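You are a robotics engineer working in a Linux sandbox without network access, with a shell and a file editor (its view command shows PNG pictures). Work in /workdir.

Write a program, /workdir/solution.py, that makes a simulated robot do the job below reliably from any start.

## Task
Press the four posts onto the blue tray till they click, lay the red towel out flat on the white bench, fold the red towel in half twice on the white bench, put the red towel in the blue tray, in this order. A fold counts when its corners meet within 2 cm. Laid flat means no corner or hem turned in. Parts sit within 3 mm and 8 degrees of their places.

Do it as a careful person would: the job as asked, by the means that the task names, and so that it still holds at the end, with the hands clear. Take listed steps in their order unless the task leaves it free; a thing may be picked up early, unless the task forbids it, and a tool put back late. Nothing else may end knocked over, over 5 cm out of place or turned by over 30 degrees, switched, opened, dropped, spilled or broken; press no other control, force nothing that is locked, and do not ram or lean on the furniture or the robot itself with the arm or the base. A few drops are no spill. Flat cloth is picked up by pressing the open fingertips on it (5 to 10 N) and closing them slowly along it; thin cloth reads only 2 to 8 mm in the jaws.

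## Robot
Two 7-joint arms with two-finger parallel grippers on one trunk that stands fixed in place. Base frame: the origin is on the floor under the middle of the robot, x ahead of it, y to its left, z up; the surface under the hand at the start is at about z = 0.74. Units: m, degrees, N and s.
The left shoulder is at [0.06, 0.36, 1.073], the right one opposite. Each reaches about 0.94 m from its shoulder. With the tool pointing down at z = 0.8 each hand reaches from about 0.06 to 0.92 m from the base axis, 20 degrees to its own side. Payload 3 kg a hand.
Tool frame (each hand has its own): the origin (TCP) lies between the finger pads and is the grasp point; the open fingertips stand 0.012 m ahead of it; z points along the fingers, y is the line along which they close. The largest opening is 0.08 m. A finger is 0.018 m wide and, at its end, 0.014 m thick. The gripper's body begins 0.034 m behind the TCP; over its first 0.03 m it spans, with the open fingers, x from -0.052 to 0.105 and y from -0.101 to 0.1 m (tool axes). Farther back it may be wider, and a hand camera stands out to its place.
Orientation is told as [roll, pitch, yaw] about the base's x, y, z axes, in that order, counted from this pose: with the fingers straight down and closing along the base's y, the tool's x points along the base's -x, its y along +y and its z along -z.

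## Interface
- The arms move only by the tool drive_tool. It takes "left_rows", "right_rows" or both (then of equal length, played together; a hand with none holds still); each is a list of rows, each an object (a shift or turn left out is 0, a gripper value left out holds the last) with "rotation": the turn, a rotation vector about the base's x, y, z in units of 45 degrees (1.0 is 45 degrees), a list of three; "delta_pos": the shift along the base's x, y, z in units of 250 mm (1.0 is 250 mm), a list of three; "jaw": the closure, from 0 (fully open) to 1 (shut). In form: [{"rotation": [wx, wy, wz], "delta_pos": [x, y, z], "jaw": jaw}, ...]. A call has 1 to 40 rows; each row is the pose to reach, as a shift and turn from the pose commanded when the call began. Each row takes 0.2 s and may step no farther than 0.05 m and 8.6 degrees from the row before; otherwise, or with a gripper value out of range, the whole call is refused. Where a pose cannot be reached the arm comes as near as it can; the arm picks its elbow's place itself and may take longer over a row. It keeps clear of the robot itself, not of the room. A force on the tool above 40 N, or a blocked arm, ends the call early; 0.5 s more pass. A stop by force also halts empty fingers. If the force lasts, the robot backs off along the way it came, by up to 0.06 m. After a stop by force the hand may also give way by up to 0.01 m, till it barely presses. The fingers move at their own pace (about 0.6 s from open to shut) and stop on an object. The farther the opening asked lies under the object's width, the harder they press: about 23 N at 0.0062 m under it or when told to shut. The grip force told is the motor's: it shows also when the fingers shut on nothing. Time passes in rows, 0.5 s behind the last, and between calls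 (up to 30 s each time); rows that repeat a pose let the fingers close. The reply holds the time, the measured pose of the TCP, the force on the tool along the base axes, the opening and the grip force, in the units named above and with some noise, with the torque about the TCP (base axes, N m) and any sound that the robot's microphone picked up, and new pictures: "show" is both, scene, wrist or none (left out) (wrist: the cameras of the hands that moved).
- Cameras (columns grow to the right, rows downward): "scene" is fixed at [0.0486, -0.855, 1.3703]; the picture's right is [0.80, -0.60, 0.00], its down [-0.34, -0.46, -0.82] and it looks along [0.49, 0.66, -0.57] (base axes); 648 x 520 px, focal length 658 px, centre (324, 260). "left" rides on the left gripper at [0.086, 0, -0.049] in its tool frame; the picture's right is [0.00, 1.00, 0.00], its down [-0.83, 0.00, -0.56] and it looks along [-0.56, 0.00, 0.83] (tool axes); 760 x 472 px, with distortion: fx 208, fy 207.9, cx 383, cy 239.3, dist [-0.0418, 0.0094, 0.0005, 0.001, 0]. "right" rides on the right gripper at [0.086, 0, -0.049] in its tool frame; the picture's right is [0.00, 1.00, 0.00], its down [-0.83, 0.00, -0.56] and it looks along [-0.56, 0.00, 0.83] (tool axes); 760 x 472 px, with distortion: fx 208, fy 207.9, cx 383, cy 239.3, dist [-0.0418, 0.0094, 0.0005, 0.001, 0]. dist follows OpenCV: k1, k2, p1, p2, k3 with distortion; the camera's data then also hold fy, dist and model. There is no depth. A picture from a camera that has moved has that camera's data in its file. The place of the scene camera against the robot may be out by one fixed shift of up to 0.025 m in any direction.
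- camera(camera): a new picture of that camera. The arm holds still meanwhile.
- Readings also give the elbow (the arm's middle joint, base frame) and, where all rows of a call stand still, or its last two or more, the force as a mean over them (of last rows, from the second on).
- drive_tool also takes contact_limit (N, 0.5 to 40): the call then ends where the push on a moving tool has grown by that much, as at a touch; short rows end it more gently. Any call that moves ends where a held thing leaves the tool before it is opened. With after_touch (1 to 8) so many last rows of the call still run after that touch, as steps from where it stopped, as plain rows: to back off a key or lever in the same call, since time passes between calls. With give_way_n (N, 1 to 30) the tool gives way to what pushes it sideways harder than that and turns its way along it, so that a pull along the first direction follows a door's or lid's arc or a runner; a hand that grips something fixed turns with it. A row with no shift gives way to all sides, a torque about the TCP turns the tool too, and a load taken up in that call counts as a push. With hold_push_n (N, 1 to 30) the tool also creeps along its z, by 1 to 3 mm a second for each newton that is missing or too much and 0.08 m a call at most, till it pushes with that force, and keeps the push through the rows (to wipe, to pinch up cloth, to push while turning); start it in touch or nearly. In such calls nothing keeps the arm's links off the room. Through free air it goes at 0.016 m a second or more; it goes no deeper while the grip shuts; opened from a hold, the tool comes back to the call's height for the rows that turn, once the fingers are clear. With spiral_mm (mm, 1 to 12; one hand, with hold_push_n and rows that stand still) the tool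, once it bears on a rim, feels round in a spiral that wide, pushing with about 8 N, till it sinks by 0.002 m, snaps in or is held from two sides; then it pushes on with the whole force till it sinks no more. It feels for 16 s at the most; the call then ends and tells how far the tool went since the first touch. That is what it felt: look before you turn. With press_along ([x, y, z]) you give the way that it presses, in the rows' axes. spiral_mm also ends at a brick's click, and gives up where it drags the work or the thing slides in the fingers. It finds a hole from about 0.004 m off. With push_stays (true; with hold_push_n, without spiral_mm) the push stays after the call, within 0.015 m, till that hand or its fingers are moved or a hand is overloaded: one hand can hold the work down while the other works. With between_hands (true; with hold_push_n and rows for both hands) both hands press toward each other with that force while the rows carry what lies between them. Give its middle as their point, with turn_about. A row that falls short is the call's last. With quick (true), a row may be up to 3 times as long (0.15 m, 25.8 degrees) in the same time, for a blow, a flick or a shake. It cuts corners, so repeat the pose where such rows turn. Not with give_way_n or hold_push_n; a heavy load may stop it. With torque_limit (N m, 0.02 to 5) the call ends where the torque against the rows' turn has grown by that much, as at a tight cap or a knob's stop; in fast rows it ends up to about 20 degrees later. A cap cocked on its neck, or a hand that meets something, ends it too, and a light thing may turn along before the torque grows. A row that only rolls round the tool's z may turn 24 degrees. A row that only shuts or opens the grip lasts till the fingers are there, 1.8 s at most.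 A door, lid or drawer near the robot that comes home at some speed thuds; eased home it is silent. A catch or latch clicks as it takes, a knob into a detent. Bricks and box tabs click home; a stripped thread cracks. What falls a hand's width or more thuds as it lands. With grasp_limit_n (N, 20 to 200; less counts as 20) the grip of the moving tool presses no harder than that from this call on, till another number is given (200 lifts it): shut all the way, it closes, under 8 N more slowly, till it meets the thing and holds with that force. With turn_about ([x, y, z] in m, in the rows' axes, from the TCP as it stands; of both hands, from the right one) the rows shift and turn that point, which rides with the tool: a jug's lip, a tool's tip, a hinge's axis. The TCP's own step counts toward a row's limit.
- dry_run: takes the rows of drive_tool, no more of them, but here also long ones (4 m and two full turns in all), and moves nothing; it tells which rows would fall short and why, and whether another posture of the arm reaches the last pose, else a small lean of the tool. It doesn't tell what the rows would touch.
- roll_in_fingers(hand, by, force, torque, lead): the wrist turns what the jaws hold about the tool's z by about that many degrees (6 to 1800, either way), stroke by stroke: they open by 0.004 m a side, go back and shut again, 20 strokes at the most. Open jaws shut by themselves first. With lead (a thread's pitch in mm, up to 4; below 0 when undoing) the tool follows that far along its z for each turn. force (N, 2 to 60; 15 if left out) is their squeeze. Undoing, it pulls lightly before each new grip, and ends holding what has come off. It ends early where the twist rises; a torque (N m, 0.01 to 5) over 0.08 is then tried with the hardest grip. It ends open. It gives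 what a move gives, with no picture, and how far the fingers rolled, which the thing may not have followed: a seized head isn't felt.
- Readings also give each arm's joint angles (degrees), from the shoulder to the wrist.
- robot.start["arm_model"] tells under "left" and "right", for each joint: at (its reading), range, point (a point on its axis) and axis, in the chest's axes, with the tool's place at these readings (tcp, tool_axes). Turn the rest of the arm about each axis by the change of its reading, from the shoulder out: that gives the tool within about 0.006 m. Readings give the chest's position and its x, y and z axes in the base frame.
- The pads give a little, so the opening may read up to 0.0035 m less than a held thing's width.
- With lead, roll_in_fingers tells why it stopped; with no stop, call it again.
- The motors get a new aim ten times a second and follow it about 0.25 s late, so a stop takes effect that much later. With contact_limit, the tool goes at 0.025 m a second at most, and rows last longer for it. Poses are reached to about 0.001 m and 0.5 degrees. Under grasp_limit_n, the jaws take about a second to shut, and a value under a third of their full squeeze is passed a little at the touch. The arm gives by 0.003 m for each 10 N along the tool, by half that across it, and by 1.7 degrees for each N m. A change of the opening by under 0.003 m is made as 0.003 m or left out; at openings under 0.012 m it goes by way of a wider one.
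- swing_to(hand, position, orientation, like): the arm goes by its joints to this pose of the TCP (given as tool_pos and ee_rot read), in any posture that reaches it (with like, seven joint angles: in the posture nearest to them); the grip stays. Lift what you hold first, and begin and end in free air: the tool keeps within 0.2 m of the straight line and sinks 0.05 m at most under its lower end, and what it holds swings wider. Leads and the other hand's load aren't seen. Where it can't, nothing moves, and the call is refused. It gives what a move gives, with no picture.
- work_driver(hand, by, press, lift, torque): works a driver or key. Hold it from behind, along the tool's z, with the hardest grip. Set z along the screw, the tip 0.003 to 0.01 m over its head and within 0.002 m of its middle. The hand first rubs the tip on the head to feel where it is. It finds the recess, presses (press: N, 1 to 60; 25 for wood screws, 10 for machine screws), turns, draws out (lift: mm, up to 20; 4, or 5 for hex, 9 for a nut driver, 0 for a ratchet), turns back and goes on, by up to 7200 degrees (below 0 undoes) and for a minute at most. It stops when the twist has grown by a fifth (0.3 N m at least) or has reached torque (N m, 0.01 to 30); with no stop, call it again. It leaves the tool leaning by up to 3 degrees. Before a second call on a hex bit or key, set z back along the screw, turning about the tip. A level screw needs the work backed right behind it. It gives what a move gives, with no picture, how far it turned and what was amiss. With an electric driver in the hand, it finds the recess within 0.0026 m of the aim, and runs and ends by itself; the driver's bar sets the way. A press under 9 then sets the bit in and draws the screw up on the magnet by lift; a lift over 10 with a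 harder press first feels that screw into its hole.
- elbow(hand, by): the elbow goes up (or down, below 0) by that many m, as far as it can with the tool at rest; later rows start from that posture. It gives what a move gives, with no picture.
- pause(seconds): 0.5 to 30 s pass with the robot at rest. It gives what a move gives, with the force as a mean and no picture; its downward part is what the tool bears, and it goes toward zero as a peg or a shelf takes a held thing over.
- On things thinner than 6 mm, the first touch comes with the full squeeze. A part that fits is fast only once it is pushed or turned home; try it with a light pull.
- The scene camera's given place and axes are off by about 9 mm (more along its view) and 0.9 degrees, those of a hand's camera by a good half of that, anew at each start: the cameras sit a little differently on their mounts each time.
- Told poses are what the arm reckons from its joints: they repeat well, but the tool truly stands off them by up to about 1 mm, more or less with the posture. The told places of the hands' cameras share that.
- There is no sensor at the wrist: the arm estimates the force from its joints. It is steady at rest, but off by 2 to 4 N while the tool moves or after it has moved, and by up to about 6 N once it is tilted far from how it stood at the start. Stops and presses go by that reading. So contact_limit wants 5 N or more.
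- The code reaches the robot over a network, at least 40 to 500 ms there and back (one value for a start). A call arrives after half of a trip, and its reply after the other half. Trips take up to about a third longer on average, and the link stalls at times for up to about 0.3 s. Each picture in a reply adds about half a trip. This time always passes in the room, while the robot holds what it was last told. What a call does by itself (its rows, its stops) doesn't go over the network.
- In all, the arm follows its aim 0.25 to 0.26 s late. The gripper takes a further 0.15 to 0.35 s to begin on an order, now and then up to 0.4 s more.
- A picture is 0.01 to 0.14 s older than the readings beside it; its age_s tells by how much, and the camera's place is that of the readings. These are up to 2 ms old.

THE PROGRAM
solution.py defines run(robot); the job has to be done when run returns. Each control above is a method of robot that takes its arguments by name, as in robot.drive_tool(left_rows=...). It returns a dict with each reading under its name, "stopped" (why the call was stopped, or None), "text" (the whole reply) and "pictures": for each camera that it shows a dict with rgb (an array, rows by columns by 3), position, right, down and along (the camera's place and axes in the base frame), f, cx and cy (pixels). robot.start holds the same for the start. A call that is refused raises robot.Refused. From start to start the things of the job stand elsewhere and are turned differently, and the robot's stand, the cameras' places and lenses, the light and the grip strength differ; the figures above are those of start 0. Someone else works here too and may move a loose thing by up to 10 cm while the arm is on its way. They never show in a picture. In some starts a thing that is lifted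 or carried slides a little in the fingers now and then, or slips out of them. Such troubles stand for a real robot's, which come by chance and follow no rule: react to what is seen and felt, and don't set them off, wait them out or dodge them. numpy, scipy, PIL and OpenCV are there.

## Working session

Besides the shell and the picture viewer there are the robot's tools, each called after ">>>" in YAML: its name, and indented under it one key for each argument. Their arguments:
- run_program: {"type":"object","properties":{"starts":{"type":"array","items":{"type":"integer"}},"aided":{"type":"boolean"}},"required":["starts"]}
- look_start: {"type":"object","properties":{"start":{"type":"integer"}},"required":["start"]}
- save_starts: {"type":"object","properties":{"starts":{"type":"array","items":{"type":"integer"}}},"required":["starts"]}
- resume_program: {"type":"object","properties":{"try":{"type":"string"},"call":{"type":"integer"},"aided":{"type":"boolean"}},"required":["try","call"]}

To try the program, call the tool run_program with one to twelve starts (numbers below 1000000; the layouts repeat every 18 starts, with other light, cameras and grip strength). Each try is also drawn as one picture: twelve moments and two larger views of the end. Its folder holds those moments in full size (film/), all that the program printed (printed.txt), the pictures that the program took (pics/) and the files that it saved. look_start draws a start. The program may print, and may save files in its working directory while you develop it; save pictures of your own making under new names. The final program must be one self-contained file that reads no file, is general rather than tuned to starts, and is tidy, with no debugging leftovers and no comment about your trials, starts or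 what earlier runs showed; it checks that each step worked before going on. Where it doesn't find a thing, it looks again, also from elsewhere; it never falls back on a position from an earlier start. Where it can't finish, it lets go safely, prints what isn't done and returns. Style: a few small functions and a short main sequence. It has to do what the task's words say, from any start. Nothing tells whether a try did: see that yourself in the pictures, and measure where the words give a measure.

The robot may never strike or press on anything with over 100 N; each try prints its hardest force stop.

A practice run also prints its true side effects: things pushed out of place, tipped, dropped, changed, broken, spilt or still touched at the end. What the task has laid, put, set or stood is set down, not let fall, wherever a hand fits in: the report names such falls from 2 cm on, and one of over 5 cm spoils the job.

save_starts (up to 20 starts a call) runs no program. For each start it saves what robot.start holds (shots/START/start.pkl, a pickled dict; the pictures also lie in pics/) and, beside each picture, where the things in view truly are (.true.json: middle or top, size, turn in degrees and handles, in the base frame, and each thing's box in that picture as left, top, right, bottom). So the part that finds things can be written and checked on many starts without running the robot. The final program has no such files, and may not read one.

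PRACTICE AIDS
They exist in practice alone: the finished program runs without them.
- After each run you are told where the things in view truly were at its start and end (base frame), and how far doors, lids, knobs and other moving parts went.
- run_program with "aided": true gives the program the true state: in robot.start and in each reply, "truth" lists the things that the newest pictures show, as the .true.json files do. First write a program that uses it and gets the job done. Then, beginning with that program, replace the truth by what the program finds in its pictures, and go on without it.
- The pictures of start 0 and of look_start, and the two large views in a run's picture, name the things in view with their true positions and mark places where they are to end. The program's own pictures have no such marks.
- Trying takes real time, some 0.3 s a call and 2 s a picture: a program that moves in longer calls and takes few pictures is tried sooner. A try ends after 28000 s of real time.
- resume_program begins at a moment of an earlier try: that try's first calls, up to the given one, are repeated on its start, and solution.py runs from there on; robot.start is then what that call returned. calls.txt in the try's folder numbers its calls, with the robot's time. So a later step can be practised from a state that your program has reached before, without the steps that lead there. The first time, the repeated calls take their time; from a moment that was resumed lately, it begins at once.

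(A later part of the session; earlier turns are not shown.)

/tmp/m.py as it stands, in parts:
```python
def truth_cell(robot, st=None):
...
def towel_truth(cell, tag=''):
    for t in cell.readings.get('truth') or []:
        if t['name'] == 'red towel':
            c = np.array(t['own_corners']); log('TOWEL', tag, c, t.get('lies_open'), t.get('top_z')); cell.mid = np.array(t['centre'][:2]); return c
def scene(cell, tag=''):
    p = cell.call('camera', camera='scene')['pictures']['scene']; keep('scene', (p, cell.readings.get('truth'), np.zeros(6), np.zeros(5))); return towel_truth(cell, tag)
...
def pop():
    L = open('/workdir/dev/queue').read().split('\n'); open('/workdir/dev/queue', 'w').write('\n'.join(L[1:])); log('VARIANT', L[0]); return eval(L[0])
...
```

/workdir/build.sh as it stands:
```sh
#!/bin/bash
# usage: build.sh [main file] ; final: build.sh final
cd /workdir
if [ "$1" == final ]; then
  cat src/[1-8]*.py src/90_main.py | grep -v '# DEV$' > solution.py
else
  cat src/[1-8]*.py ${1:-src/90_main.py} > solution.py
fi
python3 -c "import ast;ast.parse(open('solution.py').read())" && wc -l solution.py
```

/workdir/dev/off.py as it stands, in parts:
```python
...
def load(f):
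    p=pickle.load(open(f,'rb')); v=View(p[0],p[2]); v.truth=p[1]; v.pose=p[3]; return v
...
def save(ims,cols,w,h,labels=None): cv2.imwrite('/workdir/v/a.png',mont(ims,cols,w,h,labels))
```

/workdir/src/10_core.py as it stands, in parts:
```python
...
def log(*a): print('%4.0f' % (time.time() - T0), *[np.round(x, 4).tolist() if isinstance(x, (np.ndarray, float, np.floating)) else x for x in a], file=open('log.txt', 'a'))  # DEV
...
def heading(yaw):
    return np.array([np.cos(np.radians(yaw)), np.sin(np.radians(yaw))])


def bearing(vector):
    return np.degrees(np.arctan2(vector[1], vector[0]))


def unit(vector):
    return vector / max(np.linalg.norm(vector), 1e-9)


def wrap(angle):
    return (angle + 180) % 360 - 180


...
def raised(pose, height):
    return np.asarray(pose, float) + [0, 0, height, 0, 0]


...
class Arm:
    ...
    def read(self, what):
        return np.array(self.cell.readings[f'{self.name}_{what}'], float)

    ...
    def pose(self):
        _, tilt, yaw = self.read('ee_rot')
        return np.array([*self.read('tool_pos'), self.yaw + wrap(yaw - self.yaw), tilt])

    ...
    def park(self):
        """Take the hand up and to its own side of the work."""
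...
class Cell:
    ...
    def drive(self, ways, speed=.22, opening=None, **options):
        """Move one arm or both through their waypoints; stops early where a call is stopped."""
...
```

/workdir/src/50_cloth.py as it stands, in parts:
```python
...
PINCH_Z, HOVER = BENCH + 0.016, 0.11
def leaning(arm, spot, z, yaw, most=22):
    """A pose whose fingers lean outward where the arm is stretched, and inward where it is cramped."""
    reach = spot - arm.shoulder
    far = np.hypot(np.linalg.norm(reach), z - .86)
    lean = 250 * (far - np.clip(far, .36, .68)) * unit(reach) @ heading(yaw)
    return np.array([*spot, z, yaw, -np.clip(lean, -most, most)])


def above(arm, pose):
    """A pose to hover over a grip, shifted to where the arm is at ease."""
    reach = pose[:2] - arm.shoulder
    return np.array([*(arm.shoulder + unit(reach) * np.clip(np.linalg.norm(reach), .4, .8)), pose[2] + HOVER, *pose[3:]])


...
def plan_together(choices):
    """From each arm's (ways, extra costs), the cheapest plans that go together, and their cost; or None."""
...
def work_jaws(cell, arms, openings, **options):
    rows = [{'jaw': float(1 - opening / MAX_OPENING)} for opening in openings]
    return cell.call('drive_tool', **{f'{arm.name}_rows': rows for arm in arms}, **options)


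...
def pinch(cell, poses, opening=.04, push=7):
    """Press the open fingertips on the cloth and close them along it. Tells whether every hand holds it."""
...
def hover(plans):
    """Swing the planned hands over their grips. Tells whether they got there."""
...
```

>>> resume_program:
  try: "011_start1"
  call: 161
  aided: true

```text
start 1: the program ran to its end; ended at 398 s after 53 calls; force stops 0; side effects: none; picture: runs/018_start1/film.png
truly, at the start (base frame, m): blue tray middle [0.63, -0.227, 0.755], turned 88.0 degrees; yellow post middle [0.491, 0.0, 0.75], turned -133.0 degrees; yellow post middle [0.749, 0.073, 0.75], turned 139.0 degrees; yellow post middle [0.622, 0.064, 0.75], turned -41.0 degrees; yellow post middle [0.4, -0.058, 0.75], turned 81.0 degrees; red towel middle [0.621, 0.287, 0.761], its own corners [[0.538, 0.173, 0.741], [0.605, 0.211, 0.742], [0.756, 0.262, 0.741], [0.588, 0.446, 0.741]], 24% lying open; white bench top [0.693, 0.17, 0.74], turned 90.0 degrees; towel tray top [0.63, -0.227, 0.745], turned 88.0 degrees; leaflet middle [0.914, -0.182, 0.873], turned -89.0 degrees
truly, at the end (base frame, m): blue tray middle [0.631, -0.226, 0.755], turned 88.0 degrees; yellow post middle [0.782, -0.344, 0.784], turned -139.0 degrees; yellow post middle [0.474, -0.336, 0.784], turned 48.0 degrees; yellow post middle [0.48, -0.108, 0.784], turned 119.0 degrees; yellow post middle [0.788, -0.116, 0.784], turned 138.0 degrees; red towel middle [0.613, 0.234, 0.741], its own corners [[0.773, 0.5, 0.747], [0.423, 0.48, 0.745], [0.454, -0.031, 0.746], [0.8, -0.009, 0.741]], 98% lying open; white bench top [0.693, 0.17, 0.74], turned 90.0 degrees; towel tray top [0.631, -0.226, 0.745], turned 88.0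 degrees; leaflet middle [0.914, -0.182, 0.873], turned -89.0 degrees
```

```bash
cd /workdir; grep "PINCH\|TOWEL" runs/018_start1/log.txt | cut -c1-200; cat > /tmp/a.py <<'E'
exec(open('/workdir/dev/off.py').read())
fs=sorted(glob.glob(sys.argv[1]))
ims=[cv2.cvtColor(pickle.load(open(f,'rb'))[0]['rgb'],cv2.COLOR_RGB2BGR)[90:330,230:540] for f in fs]
save(ims,4,400,310,[f[-14:] for f in fs])
E
cp /tmp/a.py dev/wrist.py; python3 dev/wrist.py 'runs/018_start1/p*right.pkl'
```

```text
   1 TOWEL  [[0.762, 0.512, 0.747], [0.416, 0.498, 0.745], [0.423, -0.009, 0.749], [0.772, 0.007, 0.741]] 0.97 0.752
  40 PINCH 3 0.028 0 0.036 7 False 0.0
  60 TOWEL  [[0.768, 0.505, 0.747], [0.417, 0.497, 0.745], [0.429, -0.015, 0.745], [0.779, 0.003, 0.741]] 0.98 0.749
  92 PINCH 3 0.038 0 0.044 7 False 0.0
 113 TOWEL  [[0.771, 0.501, 0.747], [0.42, 0.491, 0.745], [0.443, -0.021, 0.746], [0.787, 0.002, 0.741]] 0.97 0.749
 146 PINCH 3 0.02 0 0.04 7 True 0.0022
 166 TOWEL  [[0.773, 0.499, 0.747], [0.423, 0.487, 0.745], [0.446, -0.025, 0.746], [0.794, -0.006, 0.741]] 0.98 0.748
 203 PINCH 3 0.035 90 0.036 7 True 0.0022
 226 TOWEL  [[0.773, 0.5, 0.747], [0.423, 0.48, 0.745], [0.454, -0.031, 0.746], [0.8, -0.009, 0.741]] 0.98 0.751
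```

View /workdir/v/a.png

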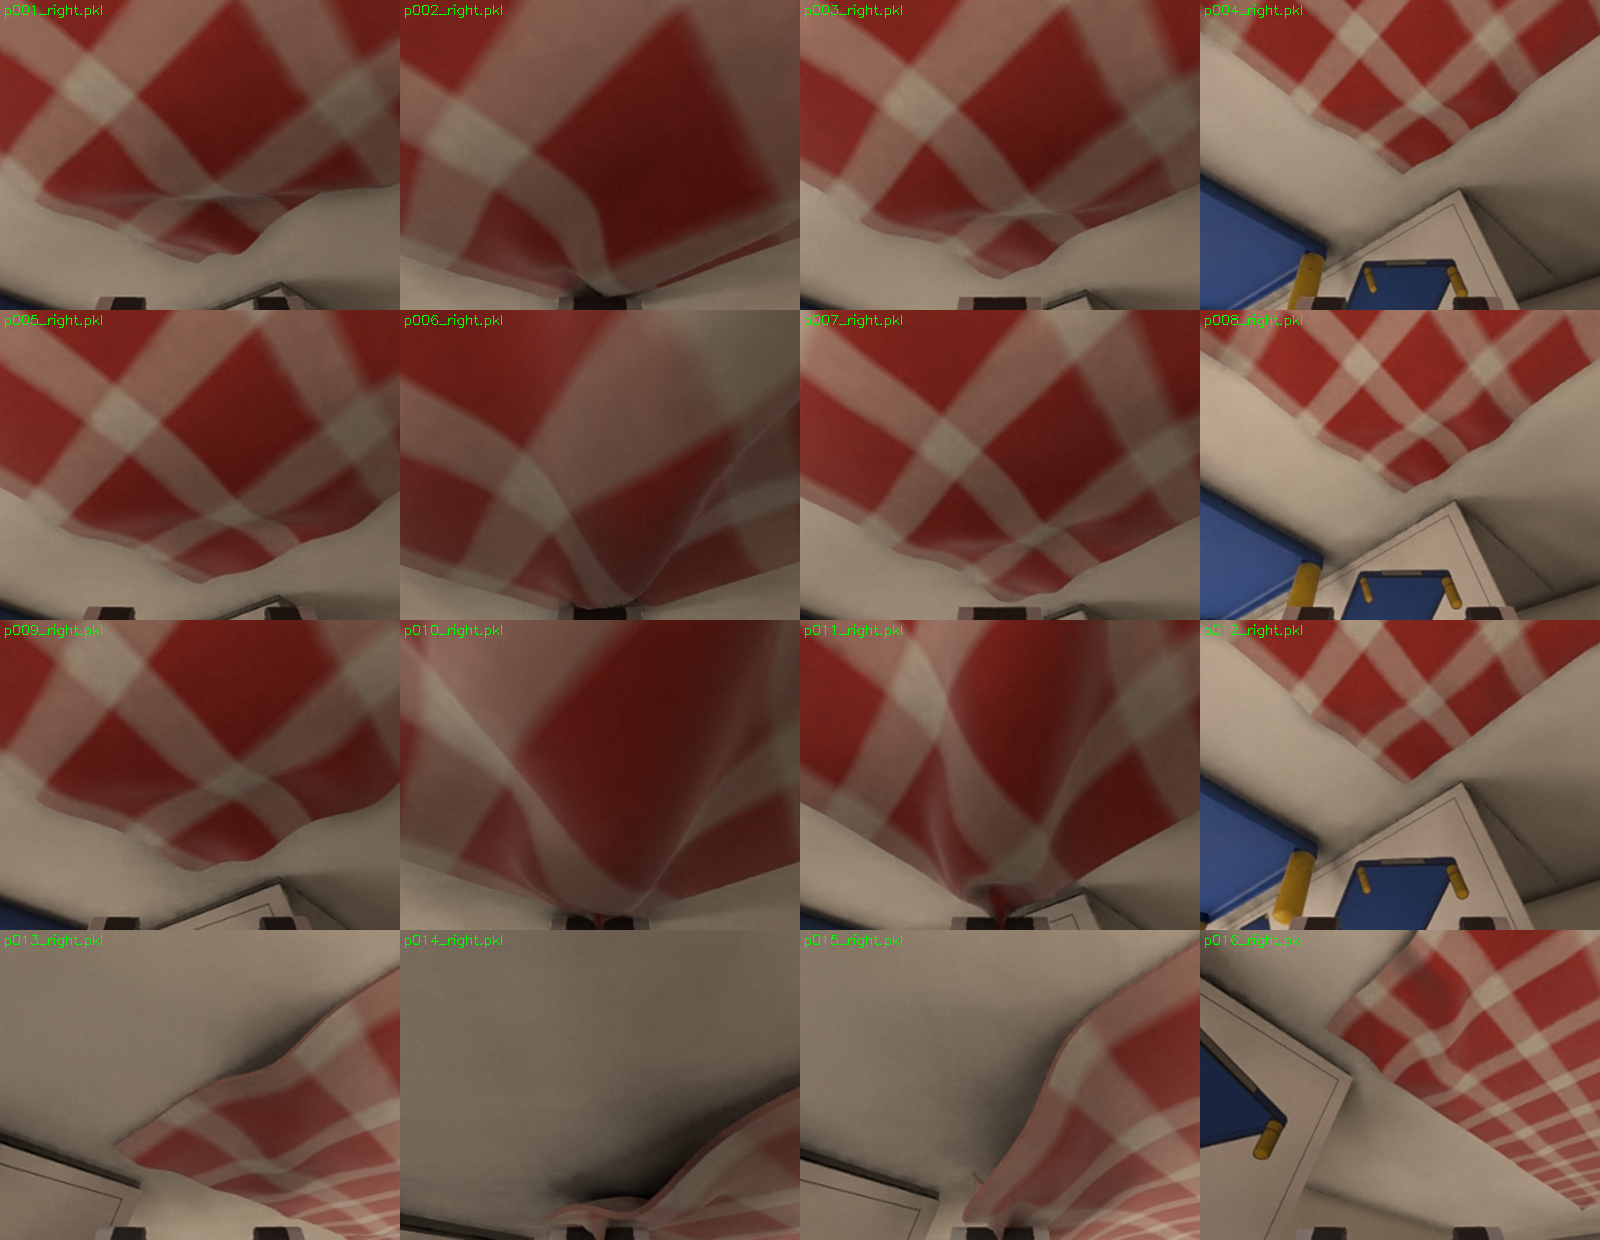

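```bash
cd /workdir; cat > dev/x4.py <<'E'
def setup(robot):
    cell = truth_cell(robot, 1); cell.fitted = [0, 1, 2, 3]; cell.leaflet = np.array([.825, -.185, 2])
    cell.left.mount = pickle.load(open('/workdir/runs/010_start1/p028_left.pkl', 'rb'))[2]; cell.right.mount = pickle.load(open('/workdir/runs/010_start1/p019_right.pkl', 'rb'))[2]
    return cell
def experiment(robot):
    cell = setup(robot); c = towel_truth(cell); pairs, tests = pop()
    for pair in pairs:
      flips = None
      for inset, skew, opening, push in tests:
        choices = {}
        for arm, k in zip((cell.right, cell.left), pair):
            out = bearing(-unit(unit(c[(k + 1) % 4, :2] - c[k, :2]) + unit(c[k - 1, :2] - c[k, :2]))) + skew
            ways = []
            for flip in (0, 180):
                a = leaning(arm, c[k, :2] - inset * heading(out), PINCH_Z, out + flip); ways.append([above(arm, a), a])
            choices[arm] = ways, 0
        if flips is None:
            plans = plan_together(choices); cell.left.park(); cell.right.park(); hover(plans); poses = {a: p[2][1] for a, p in plans.items()}; flips = 1
        else:
            poses = {}
            for a in choices:
                p = min((w[1] for w in choices[a][0]), key=lambda p: abs(wrap(p[3] - a.pose[3]))); p[3] = a.pose[3] + wrap(p[3] - a.pose[3]); poses[a] = p
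        pinch(cell, poses, opening, push); w0 = [a.read('grip_width') for a in poses]
        cell.drive({a: [raised(p, .07), raised(p, .003)] for a, p in poses.items()}, speed=.15)
        log('PINCH', pair, inset, skew, opening, push, np.array(w0), np.array([a.read('grip_width') for a in poses]))
        work_jaws(cell, poses, [.012, .02, opening, opening]); cell.drive({a: [raised(p, .05)] for a, p in poses.items()})
        c = scene(cell)
E
cat dev/x_base.py dev/x_fold.py dev/x4.py > /tmp/m.py; ./build.sh /tmp/m.py
cat > dev/queue <<'E'
[(3,0),(2,1)],[(.02,0,.04,7),(.014,0,.036,7),(.022,20,.04,7),(.024,-35,.04,7),(.02,0,.055,7)]
[(3,0),(2,1)],[(.024,35,.04,7),(.022,-20,.04,7),(.028,0,.06,7),(.028,0,.036,4),(.014,0,.036,7)]
[(3,0),(2,1)],[(.014,0,.036,7),(.028,0,.036,10),(.01,0,.03,7),(.02,0,.04,10),(.02,0,.04,4)]
E
```

```text
1096 solution.py
```

>>> resume_program:
  try: "011_start1"
  call: 161
  aided: true

```text
start 1: the program ran to its end; ended at 500 s after 82 calls; force stops 1, the hardest at 40 N; side effects: none; picture: runs/019_start1/film.png
truly, at the start (base frame, m): blue tray middle [0.63, -0.227, 0.755], turned 88.0 degrees; yellow post middle [0.491, 0.0, 0.75], turned -133.0 degrees; yellow post middle [0.749, 0.073, 0.75], turned 139.0 degrees; yellow post middle [0.622, 0.064, 0.75], turned -41.0 degrees; yellow post middle [0.4, -0.058, 0.75], turned 81.0 degrees; red towel middle [0.621, 0.287, 0.761], its own corners [[0.538, 0.173, 0.741], [0.605, 0.211, 0.742], [0.756, 0.262, 0.741], [0.588, 0.446, 0.741]], 24% lying open; white bench top [0.693, 0.17, 0.74], turned 90.0 degrees; towel tray top [0.63, -0.227, 0.745], turned 88.0 degrees; leaflet middle [0.914, -0.182, 0.873], turned -89.0 degrees
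truly, at the end (base frame, m): blue tray middle [0.631, -0.226, 0.755], turned 88.0 degrees; yellow post middle [0.782, -0.344, 0.784], turned -139.0 degrees; yellow post middle [0.474, -0.336, 0.784], turned 48.0 degrees; yellow post middle [0.48, -0.108, 0.784], turned 119.0 degrees; yellow post middle [0.788, -0.116, 0.784], turned 138.0 degrees; red towel middle [0.528, 0.244, 0.742], its own corners [[0.68, 0.509, 0.747], [0.344, 0.477, 0.75], [0.375, -0.018, 0.758], [0.707, -0.001, 0.741]], 94% lying open; white bench top [0.693, 0.17, 0.74], turned 90.0 degrees; towel tray top [0.631, -0.226, 0.745], turned 88.0 degrees
```

>>> resume_program:
  try: "011_start1"
  call: 161
  aided: true

```text
start 1: the program ran to its end; ended at 491 s after 83 calls; force stops 2, the hardest at 40 N; side effects: none; picture: runs/020_start1/film.png
truly, at the start (base frame, m): blue tray middle [0.63, -0.227, 0.755], turned 88.0 degrees; yellow post middle [0.491, 0.0, 0.75], turned -133.0 degrees; yellow post middle [0.749, 0.073, 0.75], turned 139.0 degrees; yellow post middle [0.622, 0.064, 0.75], turned -41.0 degrees; yellow post middle [0.4, -0.058, 0.75], turned 81.0 degrees; red towel middle [0.621, 0.287, 0.761], its own corners [[0.538, 0.173, 0.741], [0.605, 0.211, 0.742], [0.756, 0.262, 0.741], [0.588, 0.446, 0.741]], 24% lying open; white bench top [0.693, 0.17, 0.74], turned 90.0 degrees; towel tray top [0.63, -0.227, 0.745], turned 88.0 degrees; leaflet middle [0.914, -0.182, 0.873], turned -89.0 degrees
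truly, at the end (base frame, m): blue tray middle [0.631, -0.226, 0.755], turned 88.0 degrees; yellow post middle [0.782, -0.344, 0.784], turned -139.0 degrees; yellow post middle [0.474, -0.336, 0.784], turned 48.0 degrees; yellow post middle [0.48, -0.108, 0.784], turned 119.0 degrees; yellow post middle [0.788, -0.116, 0.784], turned 138.0 degrees; red towel middle [0.545, 0.237, 0.743], its own corners [[0.685, 0.504, 0.752], [0.34, 0.458, 0.744], [0.412, -0.026, 0.741], [0.709, -0.002, 0.741]], 89% lying open; white bench top [0.693, 0.17, 0.74], turned 90.0 degrees; towel tray top [0.631, -0.226, 0.745], turned 88.0 degrees
```

>>> resume_program:
  try: "011_start1"
  call: 161
  aided: true

```text
start 1: the program ran to its end; ended at 478 s after 84 calls; force stops 4, the hardest at 40 N; side effects: none; picture: runs/021_start1/film.png
truly, at the start (base frame, m): blue tray middle [0.63, -0.227, 0.755], turned 88.0 degrees; yellow post middle [0.491, 0.0, 0.75], turned -133.0 degrees; yellow post middle [0.749, 0.073, 0.75], turned 139.0 degrees; yellow post middle [0.622, 0.064, 0.75], turned -41.0 degrees; yellow post middle [0.4, -0.058, 0.75], turned 81.0 degrees; red towel middle [0.621, 0.287, 0.761], its own corners [[0.538, 0.173, 0.741], [0.605, 0.211, 0.742], [0.756, 0.262, 0.741], [0.588, 0.446, 0.741]], 24% lying open; white bench top [0.693, 0.17, 0.74], turned 90.0 degrees; towel tray top [0.63, -0.227, 0.745], turned 88.0 degrees; leaflet middle [0.914, -0.182, 0.873], turned -89.0 degrees
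truly, at the end (base frame, m): blue tray middle [0.631, -0.226, 0.755], turned 88.0 degrees; yellow post middle [0.782, -0.344, 0.784], turned -139.0 degrees; yellow post middle [0.474, -0.336, 0.784], turned 48.0 degrees; yellow post middle [0.48, -0.108, 0.784], turned 119.0 degrees; yellow post middle [0.788, -0.116, 0.784], turned 138.0 degrees; red towel middle [0.539, 0.235, 0.743], its own corners [[0.672, 0.513, 0.748], [0.355, 0.436, 0.741], [0.405, -0.04, 0.752], [0.738, 0.01, 0.741]], 92% lying open; white bench top [0.693, 0.17, 0.74], turned 90.0 degrees; towel tray top [0.631, -0.226, 0.745], turned 88.0 degrees
```

```bash
cd /workdir; grep -h "PINCH\|VARIANT\|Error" runs/019_start1/log.txt runs/02[01]_start1/log.txt | cut -c1-200
```

```text
   1 VARIANT [(3,0),(2,1)],[(.02,0,.04,7),(.014,0,.036,7),(.022,20,.04,7),(.024,-35,.04,7),(.02,0,.055,7)]
  37 PINCH (3, 0) 0.02 0 0.04 7 [0.0, 0.0025] [0.0, 0.0025]
  82 PINCH (3, 0) 0.014 0 0.036 7 [0.0, 0.0] [0.0, 0.0]
 109 PINCH (3, 0) 0.022 20 0.04 7 [0.0018, 0.0025] [0.0018, 0.0025]
 161 PINCH (3, 0) 0.024 -35 0.04 7 [0.0, 0.0] [0.0, 0.0]
 176 PINCH (3, 0) 0.02 0 0.055 7 [0.0, 0.0] [0.0, 0.0]
 225 PINCH (2, 1) 0.02 0 0.04 7 [0.0025, 0.0018] [0.0025, 0.0018]
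 290 PINCH (2, 1) 0.014 0 0.036 7 [0.0022, 0.0018] [0.0022, 0.0018]
 332 PINCH (2, 1) 0.022 20 0.04 7 [0.0022, 0.0018] [0.0022, 0.0018]
 393 PINCH (2, 1) 0.024 -35 0.04 7 [0.0018, 0.0] [0.0018, 0.0]
 436 PINCH (2, 1) 0.02 0 0.055 7 [0.0025, 0.0022] [0.0025, 0.0022]
   1 VARIANT [(3,0),(2,1)],[(.024,35,.04,7),(.022,-20,.04,7),(.028,0,.06,7),(.028,0,.036,4),(.014,0,.036,7)]
  39 PINCH (3, 0) 0.024 35 0.04 7 [0.0014, 0.0022] [0.0014, 0.0018]
 115 PINCH (3, 0) 0.022 -20 0.04 7 [0.0022, 0.005] [0.0022, 0.0022]
 155 PINCH (3, 0) 0.028 0 0.06 7 [0.0, 0.0] [0.0, 0.0]
 173 PINCH (3, 0) 0.028 0 0.036 4 [0.0, 0.0] [0.0, 0.0]
 186 PINCH (3, 0) 0.014 0 0.036 7 [0.0, 0.0] [0.0, 0.0]
 258 PINCH (2, 1) 0.024 35 0.04 7 [0.0022, 0.0018] [0.0022, 0.0018]
 301 PINCH (2, 1) 0.022 -20 0.04 7 [0.0029, 0.0] [0.0029, 0.0]
 353 PINCH (2, 1) 0.028 0 0.06 7 [0.0036, 0.0101] [0.0036, 0.0032]
 441 PINCH (2, 1) 0.028 0 0.036 4 [0.0032, 0.0] [0.0032, 0.0]
 494 PINCH (2, 1) 0.014 0 0.036 7 [0.0032, 0.0] [0.0032, 0.0]
   1 VARIANT [(3,0),(2,1)],[(.014,0,.036,7),(.028,0,.036,10),(.01,0,.03,7),(.02,0,.04,10),(.02,0,.04,4)]
  50 PINCH (3, 0) 0.014 0 0.036 7 [0.0014, 0.0022] [0.0014, 0.0022]
  73 PINCH (3, 0) 0.028 0 0.036 10 [0.0, 0.0] [0.0, 0.0]
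  85 PINCH (3, 0) 0.01 0 0.03 7 [0.0, 0.0] [0.0, 0.0]
 101 PINCH (3, 0) 0.02 0 0.04 10 [0.0, 0.0] [0.0, 0.0]
 112 PINCH (3, 0) 0.02 0 0.04 4 [0.0, 0.0] [0.0, 0.0]
 158 PINCH (2, 1) 0.014 0 0.036 7 [0.0022, 0.0] [0.0022, 0.0]
 201 PINCH (2, 1) 0.028 0 0.036 10 [0.0025, 0.0022] [0.0025, 0.0022]
 242 PINCH (2, 1) 0.01 0 0.03 7 [0.004, 0.0] [0.0022, 0.0]
 285 PINCH (2, 1) 0.02 0 0.04 10 [0.0022, 0.0029] [0.0022, 0.0029]
 331 PINCH (2, 1) 0.02 0 0.04 4 [0.0022, 0.0032] [0.0022, 0.0032]
```

```bash
cd /workdir; grep -v "kept\|plan" runs/019_start1/log.txt | cut -c1-230 | sed -n 5,60p
```

```text
  10   t 335.0 left [0.7482, 0.4979, 0.8658, 46.9, -6.1] F [1.2, 0.4, -2.4] w 0.036 0.0 q [2.0, 40.0, -15.0, 95.0, 8.0, 42.0, 32.0]
  12   t 336.5 left [0.748, 0.4975, 0.7914, 46.9, -6.1] F [0.0, 0.1, -0.6] w 0.04 0.1 q [1.0, 48.0, -13.0, 93.0, 10.0, 36.0, 32.0]
  12   t 336.5 right [0.7576, 0.0203, 0.791, 136.8, 9.6] F [-1.3, -0.8, -0.2] w 0.0403 0.2 q [34.0, 68.0, -6.0, 53.0, -4.0, 57.0, -103.0]
  13   t 337.5 left [0.7478, 0.4974, 0.762, 46.9, -6.1] F [1.1, -1.1, -0.3] w 0.04 0.0 q [0.0, 51.0, -12.0, 92.0, 10.0, 34.0, 31.0]
  13   t 337.5 right [0.7578, 0.0201, 0.7613, 136.8, 9.6] F [-1.4, -0.5, 1.6] w 0.0403 0.1 q [33.0, 72.0, -6.0, 49.0, -4.0, 56.0, -103.0]
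  28   t 342.7 left [0.7497, 0.4987, 0.7543, 46.8, -6.1] F [-0.3, -3.1, 7.9] w 0.0025 36.9 q [-0.0, 52.0, -12.0, 91.0, 11.0, 33.0, 31.0]
  28   t 342.7 right [0.7594, 0.0207, 0.7553, 136.7, 9.3] F [-1.5, -1.2, 7.1] w 0.0 26.4 q [33.0, 74.0, -6.0, 47.0, -4.0, 57.0, -103.0]
  37   t 345.3 left [0.7479, 0.4972, 0.7543, 46.7, -6.0] F [0.6, -0.3, 0.9] w 0.0025 37.5 q [0.0, 52.0, -12.0, 91.0, 10.0, 33.0, 31.0]
  37   t 345.3 right [0.757, 0.0193, 0.7554, 137.1, 9.7] F [-1.3, 0.2, 3.4] w 0.0 26.2 q [33.0, 72.0, -5.0, 50.0, -6.0, 55.0, -103.0]
  37 PINCH (3, 0) 0.02 0 0.04 7 [0.0, 0.0025] [0.0, 0.0025]
  72   t 361.1 left [0.7482, 0.4969, 0.7543, 46.8, -5.9] F [0.8, -0.9, 1.1] w 0.0403 0.0 q [0.0, 52.0, -12.0, 91.0, 10.0, 33.0, 31.0]
  72   t 361.1 right [0.7571, 0.0188, 0.7553, 137.2, 9.7] F [-0.5, -1.2, 3.6] w 0.0396 0.1 q [33.0, 72.0, -5.0, 50.0, -6.0, 55.0, -103.0]
  75   t 362.2 left [0.7477, 0.4978, 0.8051, 46.7, -6.0] F [-0.9, 1.1, -0.3] w 0.0403 0.1 q [1.0, 46.0, -13.0, 94.0, 10.0, 37.0, 31.0]
  75   t 362.2 right [0.7565, 0.0208, 0.8041, 136.7, 9.6] F [-0.8, -1.3, 0.1] w 0.0396 0.1 q [33.0, 66.0, -5.0, 53.0, -6.0, 58.0, -102.0]
  76 TOWEL  [[0.767, 0.511, 0.746], [0.435, 0.504, 0.745], [0.446, -0.011, 0.745], [0.798, 0.028, 0.741]] 0.94 0.762
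  77   t 363.9 left [0.758, 0.5005, 0.7907, 47.2, -7.8] F [-0.6, 0.6, -0.4] w 0.0364 0.0 q [1.0, 49.0, -14.0, 91.0, 9.0, 35.0, 33.0]
  77   t 363.9 right [0.7766, 0.0313, 0.7961, 139.0, 12.6] F [-0.8, -0.4, 1.0] w 0.0356 0.1 q [33.0, 80.0, -7.0, 29.0, -6.0, 67.0, -104.0]
  78   t 364.7 left [0.7575, 0.501, 0.7814, 47.2, -7.9] F [1.4, -0.5, 0.5] w 0.0364 0.0 q [1.0, 50.0, -14.0, 91.0, 9.0, 34.0, 33.0]
  78   t 364.7 right [0.7766, 0.0313, 0.7927, 138.9, 12.6] F [0.2, -0.8, 0.0] w 0.0356 0.0 q [33.0, 82.0, -7.0, 28.0, -6.0, 67.0, -104.0]
  79   t 365.9 left [0.7587, 0.5013, 0.7727, 47.2, -7.8] F [1.0, -0.8, -1.5] w 0.0364 0.1 q [1.0, 51.0, -13.0, 90.0, 9.0, 34.0, 33.0]
  79   t 365.9 right [0.7767, 0.0301, 0.7859, 139.0, 12.6] F [-0.3, -1.0, 0.0] w 0.0356 0.0 q [33.0, 83.0, -7.0, 27.0, -6.0, 67.0, -105.0]
  81   t 367.4 left [0.7585, 0.5014, 0.7725, 47.3, -8.0] F [1.1, -0.7, -0.7] w 0.0 26.9 q [1.0, 51.0, -13.0, 91.0, 10.0, 33.0, 32.0]
  81   t 367.4 right [0.7766, 0.0302, 0.7859, 139.0, 12.6] F [-0.3, -0.8, 0.2] w 0.0 28.5 q [33.0, 83.0, -7.0, 27.0, -6.0, 67.0, -105.0]
  82   t 368.2 left [0.7574, 0.5002, 0.799, 47.3, -7.8] F [1.8, -0.5, -1.9] w 0.0 26.3 q [2.0, 48.0, -14.0, 92.0, 9.0, 36.0, 33.0]
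  82   t 368.2 right [0.7777, 0.0304, 0.7882, 139.0, 12.6] F [-0.6, -0.1, -0.4] w 0.0 29.0 q [33.0, 82.0, -7.0, 27.0, -6.0, 67.0, -105.0]
  82 PINCH (3, 0) 0.014 0 0.036 7 [0.0, 0.0] [0.0, 0.0]
  84   t 370.2 left [0.7577, 0.5008, 0.7995, 47.3, -7.9] F [1.5, -1.0, -1.4] w 0.036 0.1 q [2.0, 48.0, -14.0, 92.0, 9.0, 36.0, 33.0]
  84   t 370.2 right [0.7777, 0.0304, 0.7885, 139.0, 12.6] F [0.3, -0.4, 0.5] w 0.036 0.0 q [33.0, 82.0, -7.0, 27.0, -6.0, 67.0, -105.0]
  85   t 371.2 left [0.758, 0.5006, 0.8057, 47.7, -8.0] F [0.9, 0.2, -1.7] w 0.036 0.1 q [2.0, 47.0, -14.0, 92.0, 9.0, 36.0, 33.0]
  85   t 371.2 right [0.7777, 0.031, 0.79, 138.9, 13.1] F [0.0, -0.5, -0.3] w 0.036 0.0 q [34.0, 81.0, -9.0, 29.0, -4.0, 66.0, -105.0]
  86 TOWEL  [[0.767, 0.511, 0.746], [0.435, 0.504, 0.745], [0.446, -0.011, 0.745], [0.798, 0.028, 0.741]] 0.94 0.762
  88   t 373.3 left [0.7584, 0.4907, 0.792, 67.5, -5.2] F [0.7, 0.1, -0.8] w 0.04 0.1 q [5.0, 50.0, -17.0, 88.0, 13.0, 41.0, 51.0]
  88   t 373.3 right [0.7776, 0.0352, 0.7915, 160.3, 21.8] F [-1.1, 0.0, -0.9] w 0.04 0.0 q [39.0, 68.0, -14.0, 58.0, -8.0, 43.0, -120.0]
  89   t 374.3 left [0.7576, 0.4911, 0.761, 67.5, -5.2] F [0.5, -1.0, -1.5] w 0.04 0.1 q [4.0, 54.0, -17.0, 87.0, 14.0, 39.0, 51.0]
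  89   t 374.3 right [0.777, 0.0353, 0.7607, 160.1, 22.3] F [-0.4, -1.3, -0.2] w 0.04 0.0 q [39.0, 72.0, -13.0, 55.0, -8.0, 41.0, -118.0]
 104   t 380.7 left [0.7594, 0.4924, 0.7543, 67.3, -5.5] F [-1.2, -0.9, 7.1] w 0.0025 36.9 q [4.0, 55.0, -16.0, 87.0, 14.0, 38.0, 51.0]
 104   t 380.7 right [0.7818, 0.0351, 0.7563, 160.0, 22.4] F [-1.0, -2.0, 7.2] w 0.0018 37.1 q [38.0, 74.0, -13.0, 52.0, -8.0, 42.0, -118.0]
 109   t 382.5 left [0.7584, 0.4905, 0.7557, 67.2, -5.1] F [-2.8, 0.1, 8.6] w 0.0025 36.8 q [4.0, 55.0, -16.0, 86.0, 14.0, 39.0, 51.0]
 109   t 382.5 right [0.7773, 0.0355, 0.7562, 160.1, 21.9] F [-1.4, -1.0, 5.3] w 0.0018 36.7 q [38.0, 73.0, -12.0, 54.0, -10.0, 41.0, -118.0]
 109 PINCH (3, 0) 0.022 20 0.04 7 [0.0018, 0.0025] [0.0018, 0.0025]
 143   t 393.9 left [0.758, 0.4903, 0.7544, 67.3, -5.1] F [-1.0, 0.1, 0.8] w 0.0403 0.1 q [4.0, 55.0, -16.0, 86.0, 14.0, 38.0, 51.0]
 143   t 393.9 right [0.7771, 0.0344, 0.7563, 160.2, 22.0] F [-0.9, -0.9, 4.2] w 0.0396 0.1 q [38.0, 72.0, -12.0, 54.0, -10.0, 41.0, -118.0]
 149   t 395.1 left [0.758, 0.4915, 0.8055, 67.8, -5.2] F [1.7, 0.7, 0.2] w 0.0403 0.0 q [5.0, 49.0, -18.0, 89.0, 13.0, 42.0, 52.0]
 149   t 395.1 right [0.7767, 0.0352, 0.8032, 159.8, 21.9] F [-0.4, -0.7, 0.1] w 0.0396 0.0 q [38.0, 66.0, -12.0, 59.0, -10.0, 44.0, -118.0]
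 150 TOWEL  [[0.778, 0.51, 0.749], [0.455, 0.504, 0.745], [0.463, -0.011, 0.745], [0.805, 0.015, 0.741]] 0.95 0.759
 153   t 396.5 left [0.7568, 0.4958, 0.8004, 49.0, -6.8] F [2.0, 0.4, -1.1] w 0.0403 0.0 q [2.0, 48.0, -14.0, 92.0, 10.0, 37.0, 34.0]
 153   t 396.5 right [0.7825, 0.036, 0.8009, 144.8, 13.4] F [-1.7, -0.8, 0.5] w 0.0396 0.1 q [34.0, 82.0, -9.0, 26.0, -3.0, 66.0, -111.0]
 154   t 397.3 left [0.7567, 0.4961, 0.7945, 42.7, -7.2] F [1.7, -2.0, -2.2] w 0.0403 0.1 q [0.0, 48.0, -12.0, 92.0, 8.0, 35.0, 28.0]
 154   t 397.3 right [0.781, 0.0351, 0.7998, 144.9, 12.9] F [0.4, -0.2, 0.5] w 0.0396 0.0 q [33.0, 84.0, -9.0, 23.0, -3.0, 68.0, -111.0]
 156   t 398.5 left [0.7577, 0.4981, 0.7828, 42.8, -7.1] F [0.3, 0.7, -0.9] w 0.0403 0.0 q [-0.0, 50.0, -12.0, 91.0, 9.0, 34.0, 28.0]
 156   t 398.5 right [0.781, 0.0343, 0.7933, 144.9, 12.9] F [-1.0, -1.7, 1.3] w 0.0396 0.2 q [34.0, 83.0, -9.0, 26.0, -3.0, 66.0, -111.0]
 159   t 400.3 left [0.7575, 0.4983, 0.7822, 42.8, -7.1] F [0.2, -0.4, -0.2] w 0.0 26.8 q [-0.0, 50.0, -12.0, 91.0, 9.0, 34.0, 28.0]
 159   t 400.3 right [0.781, 0.0343, 0.7933, 144.9, 12.9] F [-0.9, 0.1, 0.6] w 0.0 28.8 q [34.0, 81.0, -10.0, 30.0, -2.0, 65.0, -111.0]
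 161   t 401.1 left [0.7579, 0.4984, 0.7901, 37.7, -7.6] F [0.9, -1.5, -1.2] w 0.0 26.9 q [-1.0, 48.0, -11.0, 92.0, 8.0, 34.0, 24.0]
 161   t 401.1 right [0.7811, 0.034, 0.7933, 144.9, 12.9] F [-0.8, -0.4, -0.1] w 0.0 28.0 q [34.0, 81.0, -10.0, 29.0, -2.0, 65.0, -111.0]
 161 PINCH (3, 0) 0.024 -35 0.04 7 [0.0, 0.0] [0.0, 0.0]
```

```bash
cd /workdir; for r in 019 020 021; do grep -v "kept\|plan" runs/${r}_start1/log.txt | grep -B4 -A1 -i "stop" | cut -c1-250; echo; done | head -70
```

```text
 262   t 443.5 left [0.4398, 0.491, 0.7614, 316.3, 0.1] F [0.5, -0.3, 1.0] w 0.0356 0.0 q [-30.0, 21.0, 7.0, 152.0, -19.0, 8.0, -49.0]
 262   t 443.5 right [0.4528, 0.0033, 0.7614, 46.3, 0.0] F [0.0, -0.8, -0.1] w 0.0364 0.1 q [56.0, 32.0, -11.0, 128.0, 16.0, 22.0, -15.0]
 279   t 447.7 left [0.4406, 0.4914, 0.7539, 316.6, -0.1] F [0.2, -0.6, 0.7] w 0.0058 0.0 q [-28.0, 22.0, 5.0, 152.0, -20.0, 6.0, -48.0]
 279   t 447.7 right [0.4529, 0.0037, 0.7525, 46.4, 0.1] F [0.3, -0.3, 0.8] w 0.0058 0.2 q [55.0, 34.0, -10.0, 127.0, 17.0, 21.0, -16.0]
 279       ['stops so far: 1, the hardest at 40 N', 'stopped in row 12 (right hand): the force on the tool passed its limit at 40 N (the readings are from after the stop); the commanded pose is now the measured one']
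 283   t 448.9 left [0.4407, 0.4913, 0.7541, 316.6, -0.1] F [0.4, -0.3, 0.0] w 0.0018 23.0 q [-29.0, 22.0, 5.0, 152.0, -20.0, 6.0, -48.0]
 283   t 448.9 right [0.4536, 0.0042, 0.7524, 46.4, 0.1] F [-0.6, -0.1, 1.2] w 0.0022 26.1 q [55.0, 34.0, -10.0, 127.0, 17.0, 21.0, -15.0]
 283       ['stops so far: 1, the hardest at 40 N']
 290   t 450.7 left [0.4399, 0.4915, 0.759, 316.6, -0.3] F [-0.4, 0.7, -0.2] w 0.0018 22.8 q [-31.0, 22.0, 8.0, 152.0, -20.0, 7.0, -48.0]
 290   t 450.7 right [0.4532, 0.0028, 0.7593, 46.4, 0.0] F [-0.8, 0.5, 0.2] w 0.0022 25.0 q [55.0, 32.0, -10.0, 128.0, 15.0, 21.0, -15.0]
 290       ['stops so far: 1, the hardest at 40 N']
 290 PINCH (2, 1) 0.014 0 0.036 7 [0.0022, 0.0018] [0.0022, 0.0018]
 297   t 452.8 left [0.4399, 0.4916, 0.7586, 316.6, -0.3] F [-0.3, 0.8, -0.8] w 0.036 0.1 q [-31.0, 22.0, 8.0, 152.0, -20.0, 7.0, -48.0]
 297   t 452.8 right [0.4533, 0.0029, 0.7591, 46.3, 0.0] F [-0.3, 0.5, -0.8] w 0.0364 0.0 q [55.0, 32.0, -10.0, 128.0, 15.0, 21.0, -15.0]
 297       ['stops so far: 1, the hardest at 40 N']
 300   t 453.8 left [0.4399, 0.4915, 0.8054, 316.6, 0.2] F [1.0, -1.0, -0.5] w 0.036 0.1 q [-37.0, 12.0, 15.0, 155.0, -14.0, 14.0, -52.0]
 300   t 453.8 right [0.4531, 0.0036, 0.8048, 46.7, 0.0] F [-0.7, -0.9, -0.4] w 0.0364 0.1 q [56.0, 26.0, -12.0, 129.0, 12.0, 26.0, -13.0]
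 300       ['stops so far: 1, the hardest at 40 N']
 302 TOWEL  [[0.748, 0.515, 0.748], [0.406, 0.503, 0.746], [0.421, -0.003, 0.745], [0.769, 0.006, 0.741]] 0.98 0.752
 304   t 455.2 left [0.4265, 0.4945, 0.7915, 337.1, 0.0] F [-0.1, -1.9, -1.2] w 0.04 0.1 q [-32.0, 14.0, 9.0, 156.0, -12.0, 10.0, -34.0]
 304   t 455.2 right [0.4301, 0.0167, 0.7916, 66.8, 0.0] F [-0.7, -1.0, -0.5] w 0.0403 0.1 q [56.0, 27.0, -9.0, 130.0, 10.0, 23.0, -28.0]
 304       ['stops so far: 1, the hardest at 40 N']
 307   t 456.2 left [0.4263, 0.4944, 0.7609, 336.9, 0.0] F [0.9, 1.0, -2.0] w 0.04 0.1 q [-28.0, 20.0, 4.0, 154.0, -16.0, 6.0, -31.0]
 307   t 456.2 right [0.429, 0.0176, 0.7622, 66.6, 0.0] F [-1.7, 0.6, 0.7] w 0.0403 0.0 q [54.0, 31.0, -7.0, 129.0, 11.0, 20.0, -29.0]
 307       ['stops so far: 1, the hardest at 40 N']
 325   t 460.6 left [0.4265, 0.4944, 0.7535, 336.7, -0.4] F [-4.5, -1.2, 23.6] w 0.0018 37.0 q [-29.0, 22.0, 4.0, 154.0, -16.0, 4.0, -32.0]
 325   t 460.6 right [0.4305, 0.018, 0.7541, 66.6, -0.3] F [-1.0, -1.4, 7.3] w 0.0022 37.3 q [54.0, 32.0, -7.0, 129.0, 11.0, 19.0, -29.0]
 325       ['stops so far: 1, the hardest at 40 N']
 332   t 462.4 left [0.4265, 0.4944, 0.7575, 336.7, 0.2] F [1.1, -2.6, -0.6] w 0.0018 36.9 q [-28.0, 21.0, 4.0, 154.0, -18.0, 5.0, -30.0]
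 332   t 462.4 right [0.4288, 0.017, 0.7562, 66.6, 0.2] F [-0.8, -0.1, 1.2] w 0.0022 37.5 q [53.0, 32.0, -6.0, 129.0, 10.0, 20.0, -28.0]
 332       ['stops so far: 1, the hardest at 40 N']
 332 PINCH (2, 1) 0.022 20 0.04 7 [0.0022, 0.0018] [0.0022, 0.0018]
 352   t 468.8 left [0.4261, 0.4944, 0.7572, 336.7, 0.3] F [1.1, -2.0, -1.3] w 0.0403 0.1 q [-28.0, 21.0, 4.0, 154.0, -18.0, 5.0, -30.0]
 352   t 468.8 right [0.4289, 0.0167, 0.7565, 66.6, 0.2] F [-1.4, 0.1, 1.3] w 0.04 0.1 q [53.0, 32.0, -6.0, 129.0, 10.0, 20.0, -28.0]
 352       ['stops so far: 1, the hardest at 40 N']
 355   t 469.9 left [0.4254, 0.4941, 0.8058, 336.7, 0.1] F [-0.7, 0.2, 1.0] w 0.0403 0.2 q [-35.0, 11.0, 13.0, 157.0, -10.0, 13.0, -36.0]
 355   t 469.9 right [0.4287, 0.017, 0.8061, 66.6, 0.2] F [-0.3, 0.1, 0.1] w 0.04 0.1 q [54.0, 24.0, -8.0, 131.0, 8.0, 25.0, -26.0]
 355       ['stops so far: 1, the hardest at 40 N']
 356 TOWEL  [[0.726, 0.513, 0.748], [0.384, 0.505, 0.745], [0.402, -0.002, 0.75], [0.74, 0.003, 0.741]] 0.98 0.753
 359   t 472.1 left [0.3895, 0.4819, 0.7914, 281.5, -0.1] F [1.3, -0.3, -2.0] w 0.0403 0.1 q [-45.0, 11.0, 18.0, 162.0, -25.0, 8.0, -81.0]
 359   t 472.1 right [0.4261, 0.0024, 0.7901, 11.0, -0.2] F [-0.1, -0.3, 0.4] w 0.04 0.1 q [65.0, 27.0, -18.0, 133.0, 21.0, 23.0, 19.0]
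 359       ['stops so far: 1, the hardest at 40 N']
 362   t 473.3 left [0.3893, 0.481, 0.7604, 281.8, 0.2] F [1.6, 0.1, -0.8] w 0.0403 0.0 q [-34.0, 18.0, 5.0, 160.0, -35.0, 3.0, -72.0]
 362   t 473.3 right [0.4259, 0.0031, 0.7611, 11.7, -0.1] F [-1.2, -1.0, 0.7] w 0.04 0.0 q [63.0, 31.0, -15.0, 131.0, 23.0, 20.0, 17.0]
 362       ['stops so far: 1, the hardest at 40 N']
 379   t 477.9 left [0.3894, 0.4818, 0.7549, 282.0, -0.1] F [1.4, 0.2, 0.3] w 0.0061 0.0 q [-32.0, 20.0, 3.0, 159.0, -36.0, 2.0, -71.0]
 379   t 477.9 right [0.4267, 0.0038, 0.7544, 11.6, 0.0] F [-0.3, -0.5, 1.3] w 0.0043 1.3 q [62.0, 32.0, -14.0, 131.0, 23.0, 19.0, 16.0]
 379       ['stops so far: 1, the hardest at 40 N', 'stopped in row 12 (left hand): the held thing left the tool; the commanded pose is now the measured one']
 384   t 479.4 left [0.3895, 0.4818, 0.7551, 282.0, -0.1] F [1.3, 0.2, 0.3] w 0.0 21.7 q [-32.0, 19.0, 3.0, 159.0, -36.0, 2.0, -71.0]
 384   t 479.4 right [0.4267, 0.0037, 0.7544, 11.6, 0.0] F [-0.9, -0.7, 0.3] w 0.0018 37.0 q [62.0, 32.0, -14.0, 131.0, 23.0, 19.0, 16.0]
 384       ['stops so far: 1, the hardest at 40 N']
 393   t 481.6 left [0.3887, 0.4826, 0.7592, 282.1, -0.1] F [1.9, 0.4, -1.9] w 0.0 21.9 q [-36.0, 19.0, 6.0, 159.0, -40.0, 3.0, -68.0]
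 393   t 481.6 right [0.4254, 0.0026, 0.7583, 11.6, 0.0] F [-0.1, -0.1, 0.6] w 0.0018 37.0 q [62.0, 31.0, -14.0, 131.0, 22.0, 20.0, 17.0]
 393       ['stops so far: 1, the hardest at 40 N']
 393 PINCH (2, 1) 0.024 -35 0.04 7 [0.0018, 0.0] [0.0018, 0.0]
 400   t 483.6 left [0.3883, 0.4821, 0.7592, 281.6, -0.1] F [1.5, -0.1, -2.1] w 0.04 0.0 q [-36.0, 19.0, 6.0, 159.0, -40.0, 3.0, -69.0]
 400   t 483.6 right [0.4253, 0.0028, 0.7584, 11.6, 0.0] F [0.0, 0.0, 0.5] w 0.0396 0.0 q [62.0, 31.0, -14.0, 131.0, 22.0, 20.0, 17.0]
 400       ['stops so far: 1, the hardest at 40 N']
 403   t 484.8 left [0.3899, 0.4812, 0.8065, 281.8, 0.2] F [3.9, -1.0, -0.5] w 0.04 0.0 q [-54.0, 8.0, 28.0, 163.0, -21.0, 11.0, -83.0]
 403   t 484.8 right [0.426, 0.0026, 0.8063, 11.2, -0.1] F [-0.2, 0.1, 0.3] w 0.0396 0.0 q [65.0, 24.0, -18.0, 133.0, 18.0, 25.0, 21.0]
 403       ['stops so far: 1, the hardest at 40 N']
 404 TOWEL  [[0.716, 0.504, 0.748], [0.368, 0.492, 0.741], [0.389, -0.007, 0.746], [0.723, -0.005, 0.741]] 0.96 0.756
 406   t 486.5 left [0.3821, 0.4783, 0.7907, 317.3, 0.2] F [1.6, 0.3, -1.9] w 0.0551 0.0 q [-41.0, 10.0, 15.0, 164.0, -24.0, 7.0, -46.0]
 406   t 486.5 right [0.4018, 0.0078, 0.7907, 46.7, 0.1] F [-1.3, 0.3, -0.3] w 0.0547 0.2 q [60.0, 24.0, -11.0, 135.0, 13.0, 21.0, -9.0]
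 406       ['stops so far: 1, the hardest at 40 N']
 408   t 487.7 left [0.3823, 0.4791, 0.7604, 317.1, 0.2] F [0.8, -1.1, -1.0] w 0.0551 0.1 q [-31.0, 18.0, 2.0, 161.0, -33.0, 2.0, -38.0]
 408   t 487.7 right [0.4036, 0.0076, 0.7614, 46.0, 0.2] F [0.0, -0.9, 0.8] w 0.0547 0.0 q [58.0, 29.0, -9.0, 134.0, 14.0, 18.0, -9.0]
 408       ['stops so far: 1, the hardest at 40 N']
 428   t 494.3 left [0.3825, 0.4783, 0.7535, 316.8, -0.3] F [1.5, -1.5, 3.1] w 0.0022 35.4 q [-30.0, 19.0, 1.0, 160.0, -34.0, 0.0, -38.0]
 428   t 494.3 right [0.4043, 0.008, 0.7538, 46.0, -0.2] F [-1.8, 0.0, 7.6] w 0.0025 37.0 q [58.0, 30.0, -9.0, 134.0, 14.0, 17.0, -9.0]
```

```bash
cd /workdir; sed -n 162,185p runs/019_start1/calls.txt | cut -c1-220
```

```text
162 328.2 s swing_to
163 331.8 s swing_to
164 335.0 s swing_to
165 336.5 s drive_tool
166 337.5 s drive_tool
167 342.7 s drive_tool
168 345.3 s drive_tool
169 361.1 s drive_tool
170 362.2 s drive_tool
171 362.3 s camera
172 363.9 s drive_tool
173 364.7 s drive_tool
174 365.9 s drive_tool
175 367.4 s drive_tool
176 368.2 s drive_tool
177 370.2 s drive_tool
178 371.2 s drive_tool
179 371.3 s camera
180 373.3 s drive_tool
181 374.3 s drive_tool
182 380.7 s drive_tool
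183 382.5 s drive_tool
184 393.9 s drive_tool
185 395.1 s drive_tool
```

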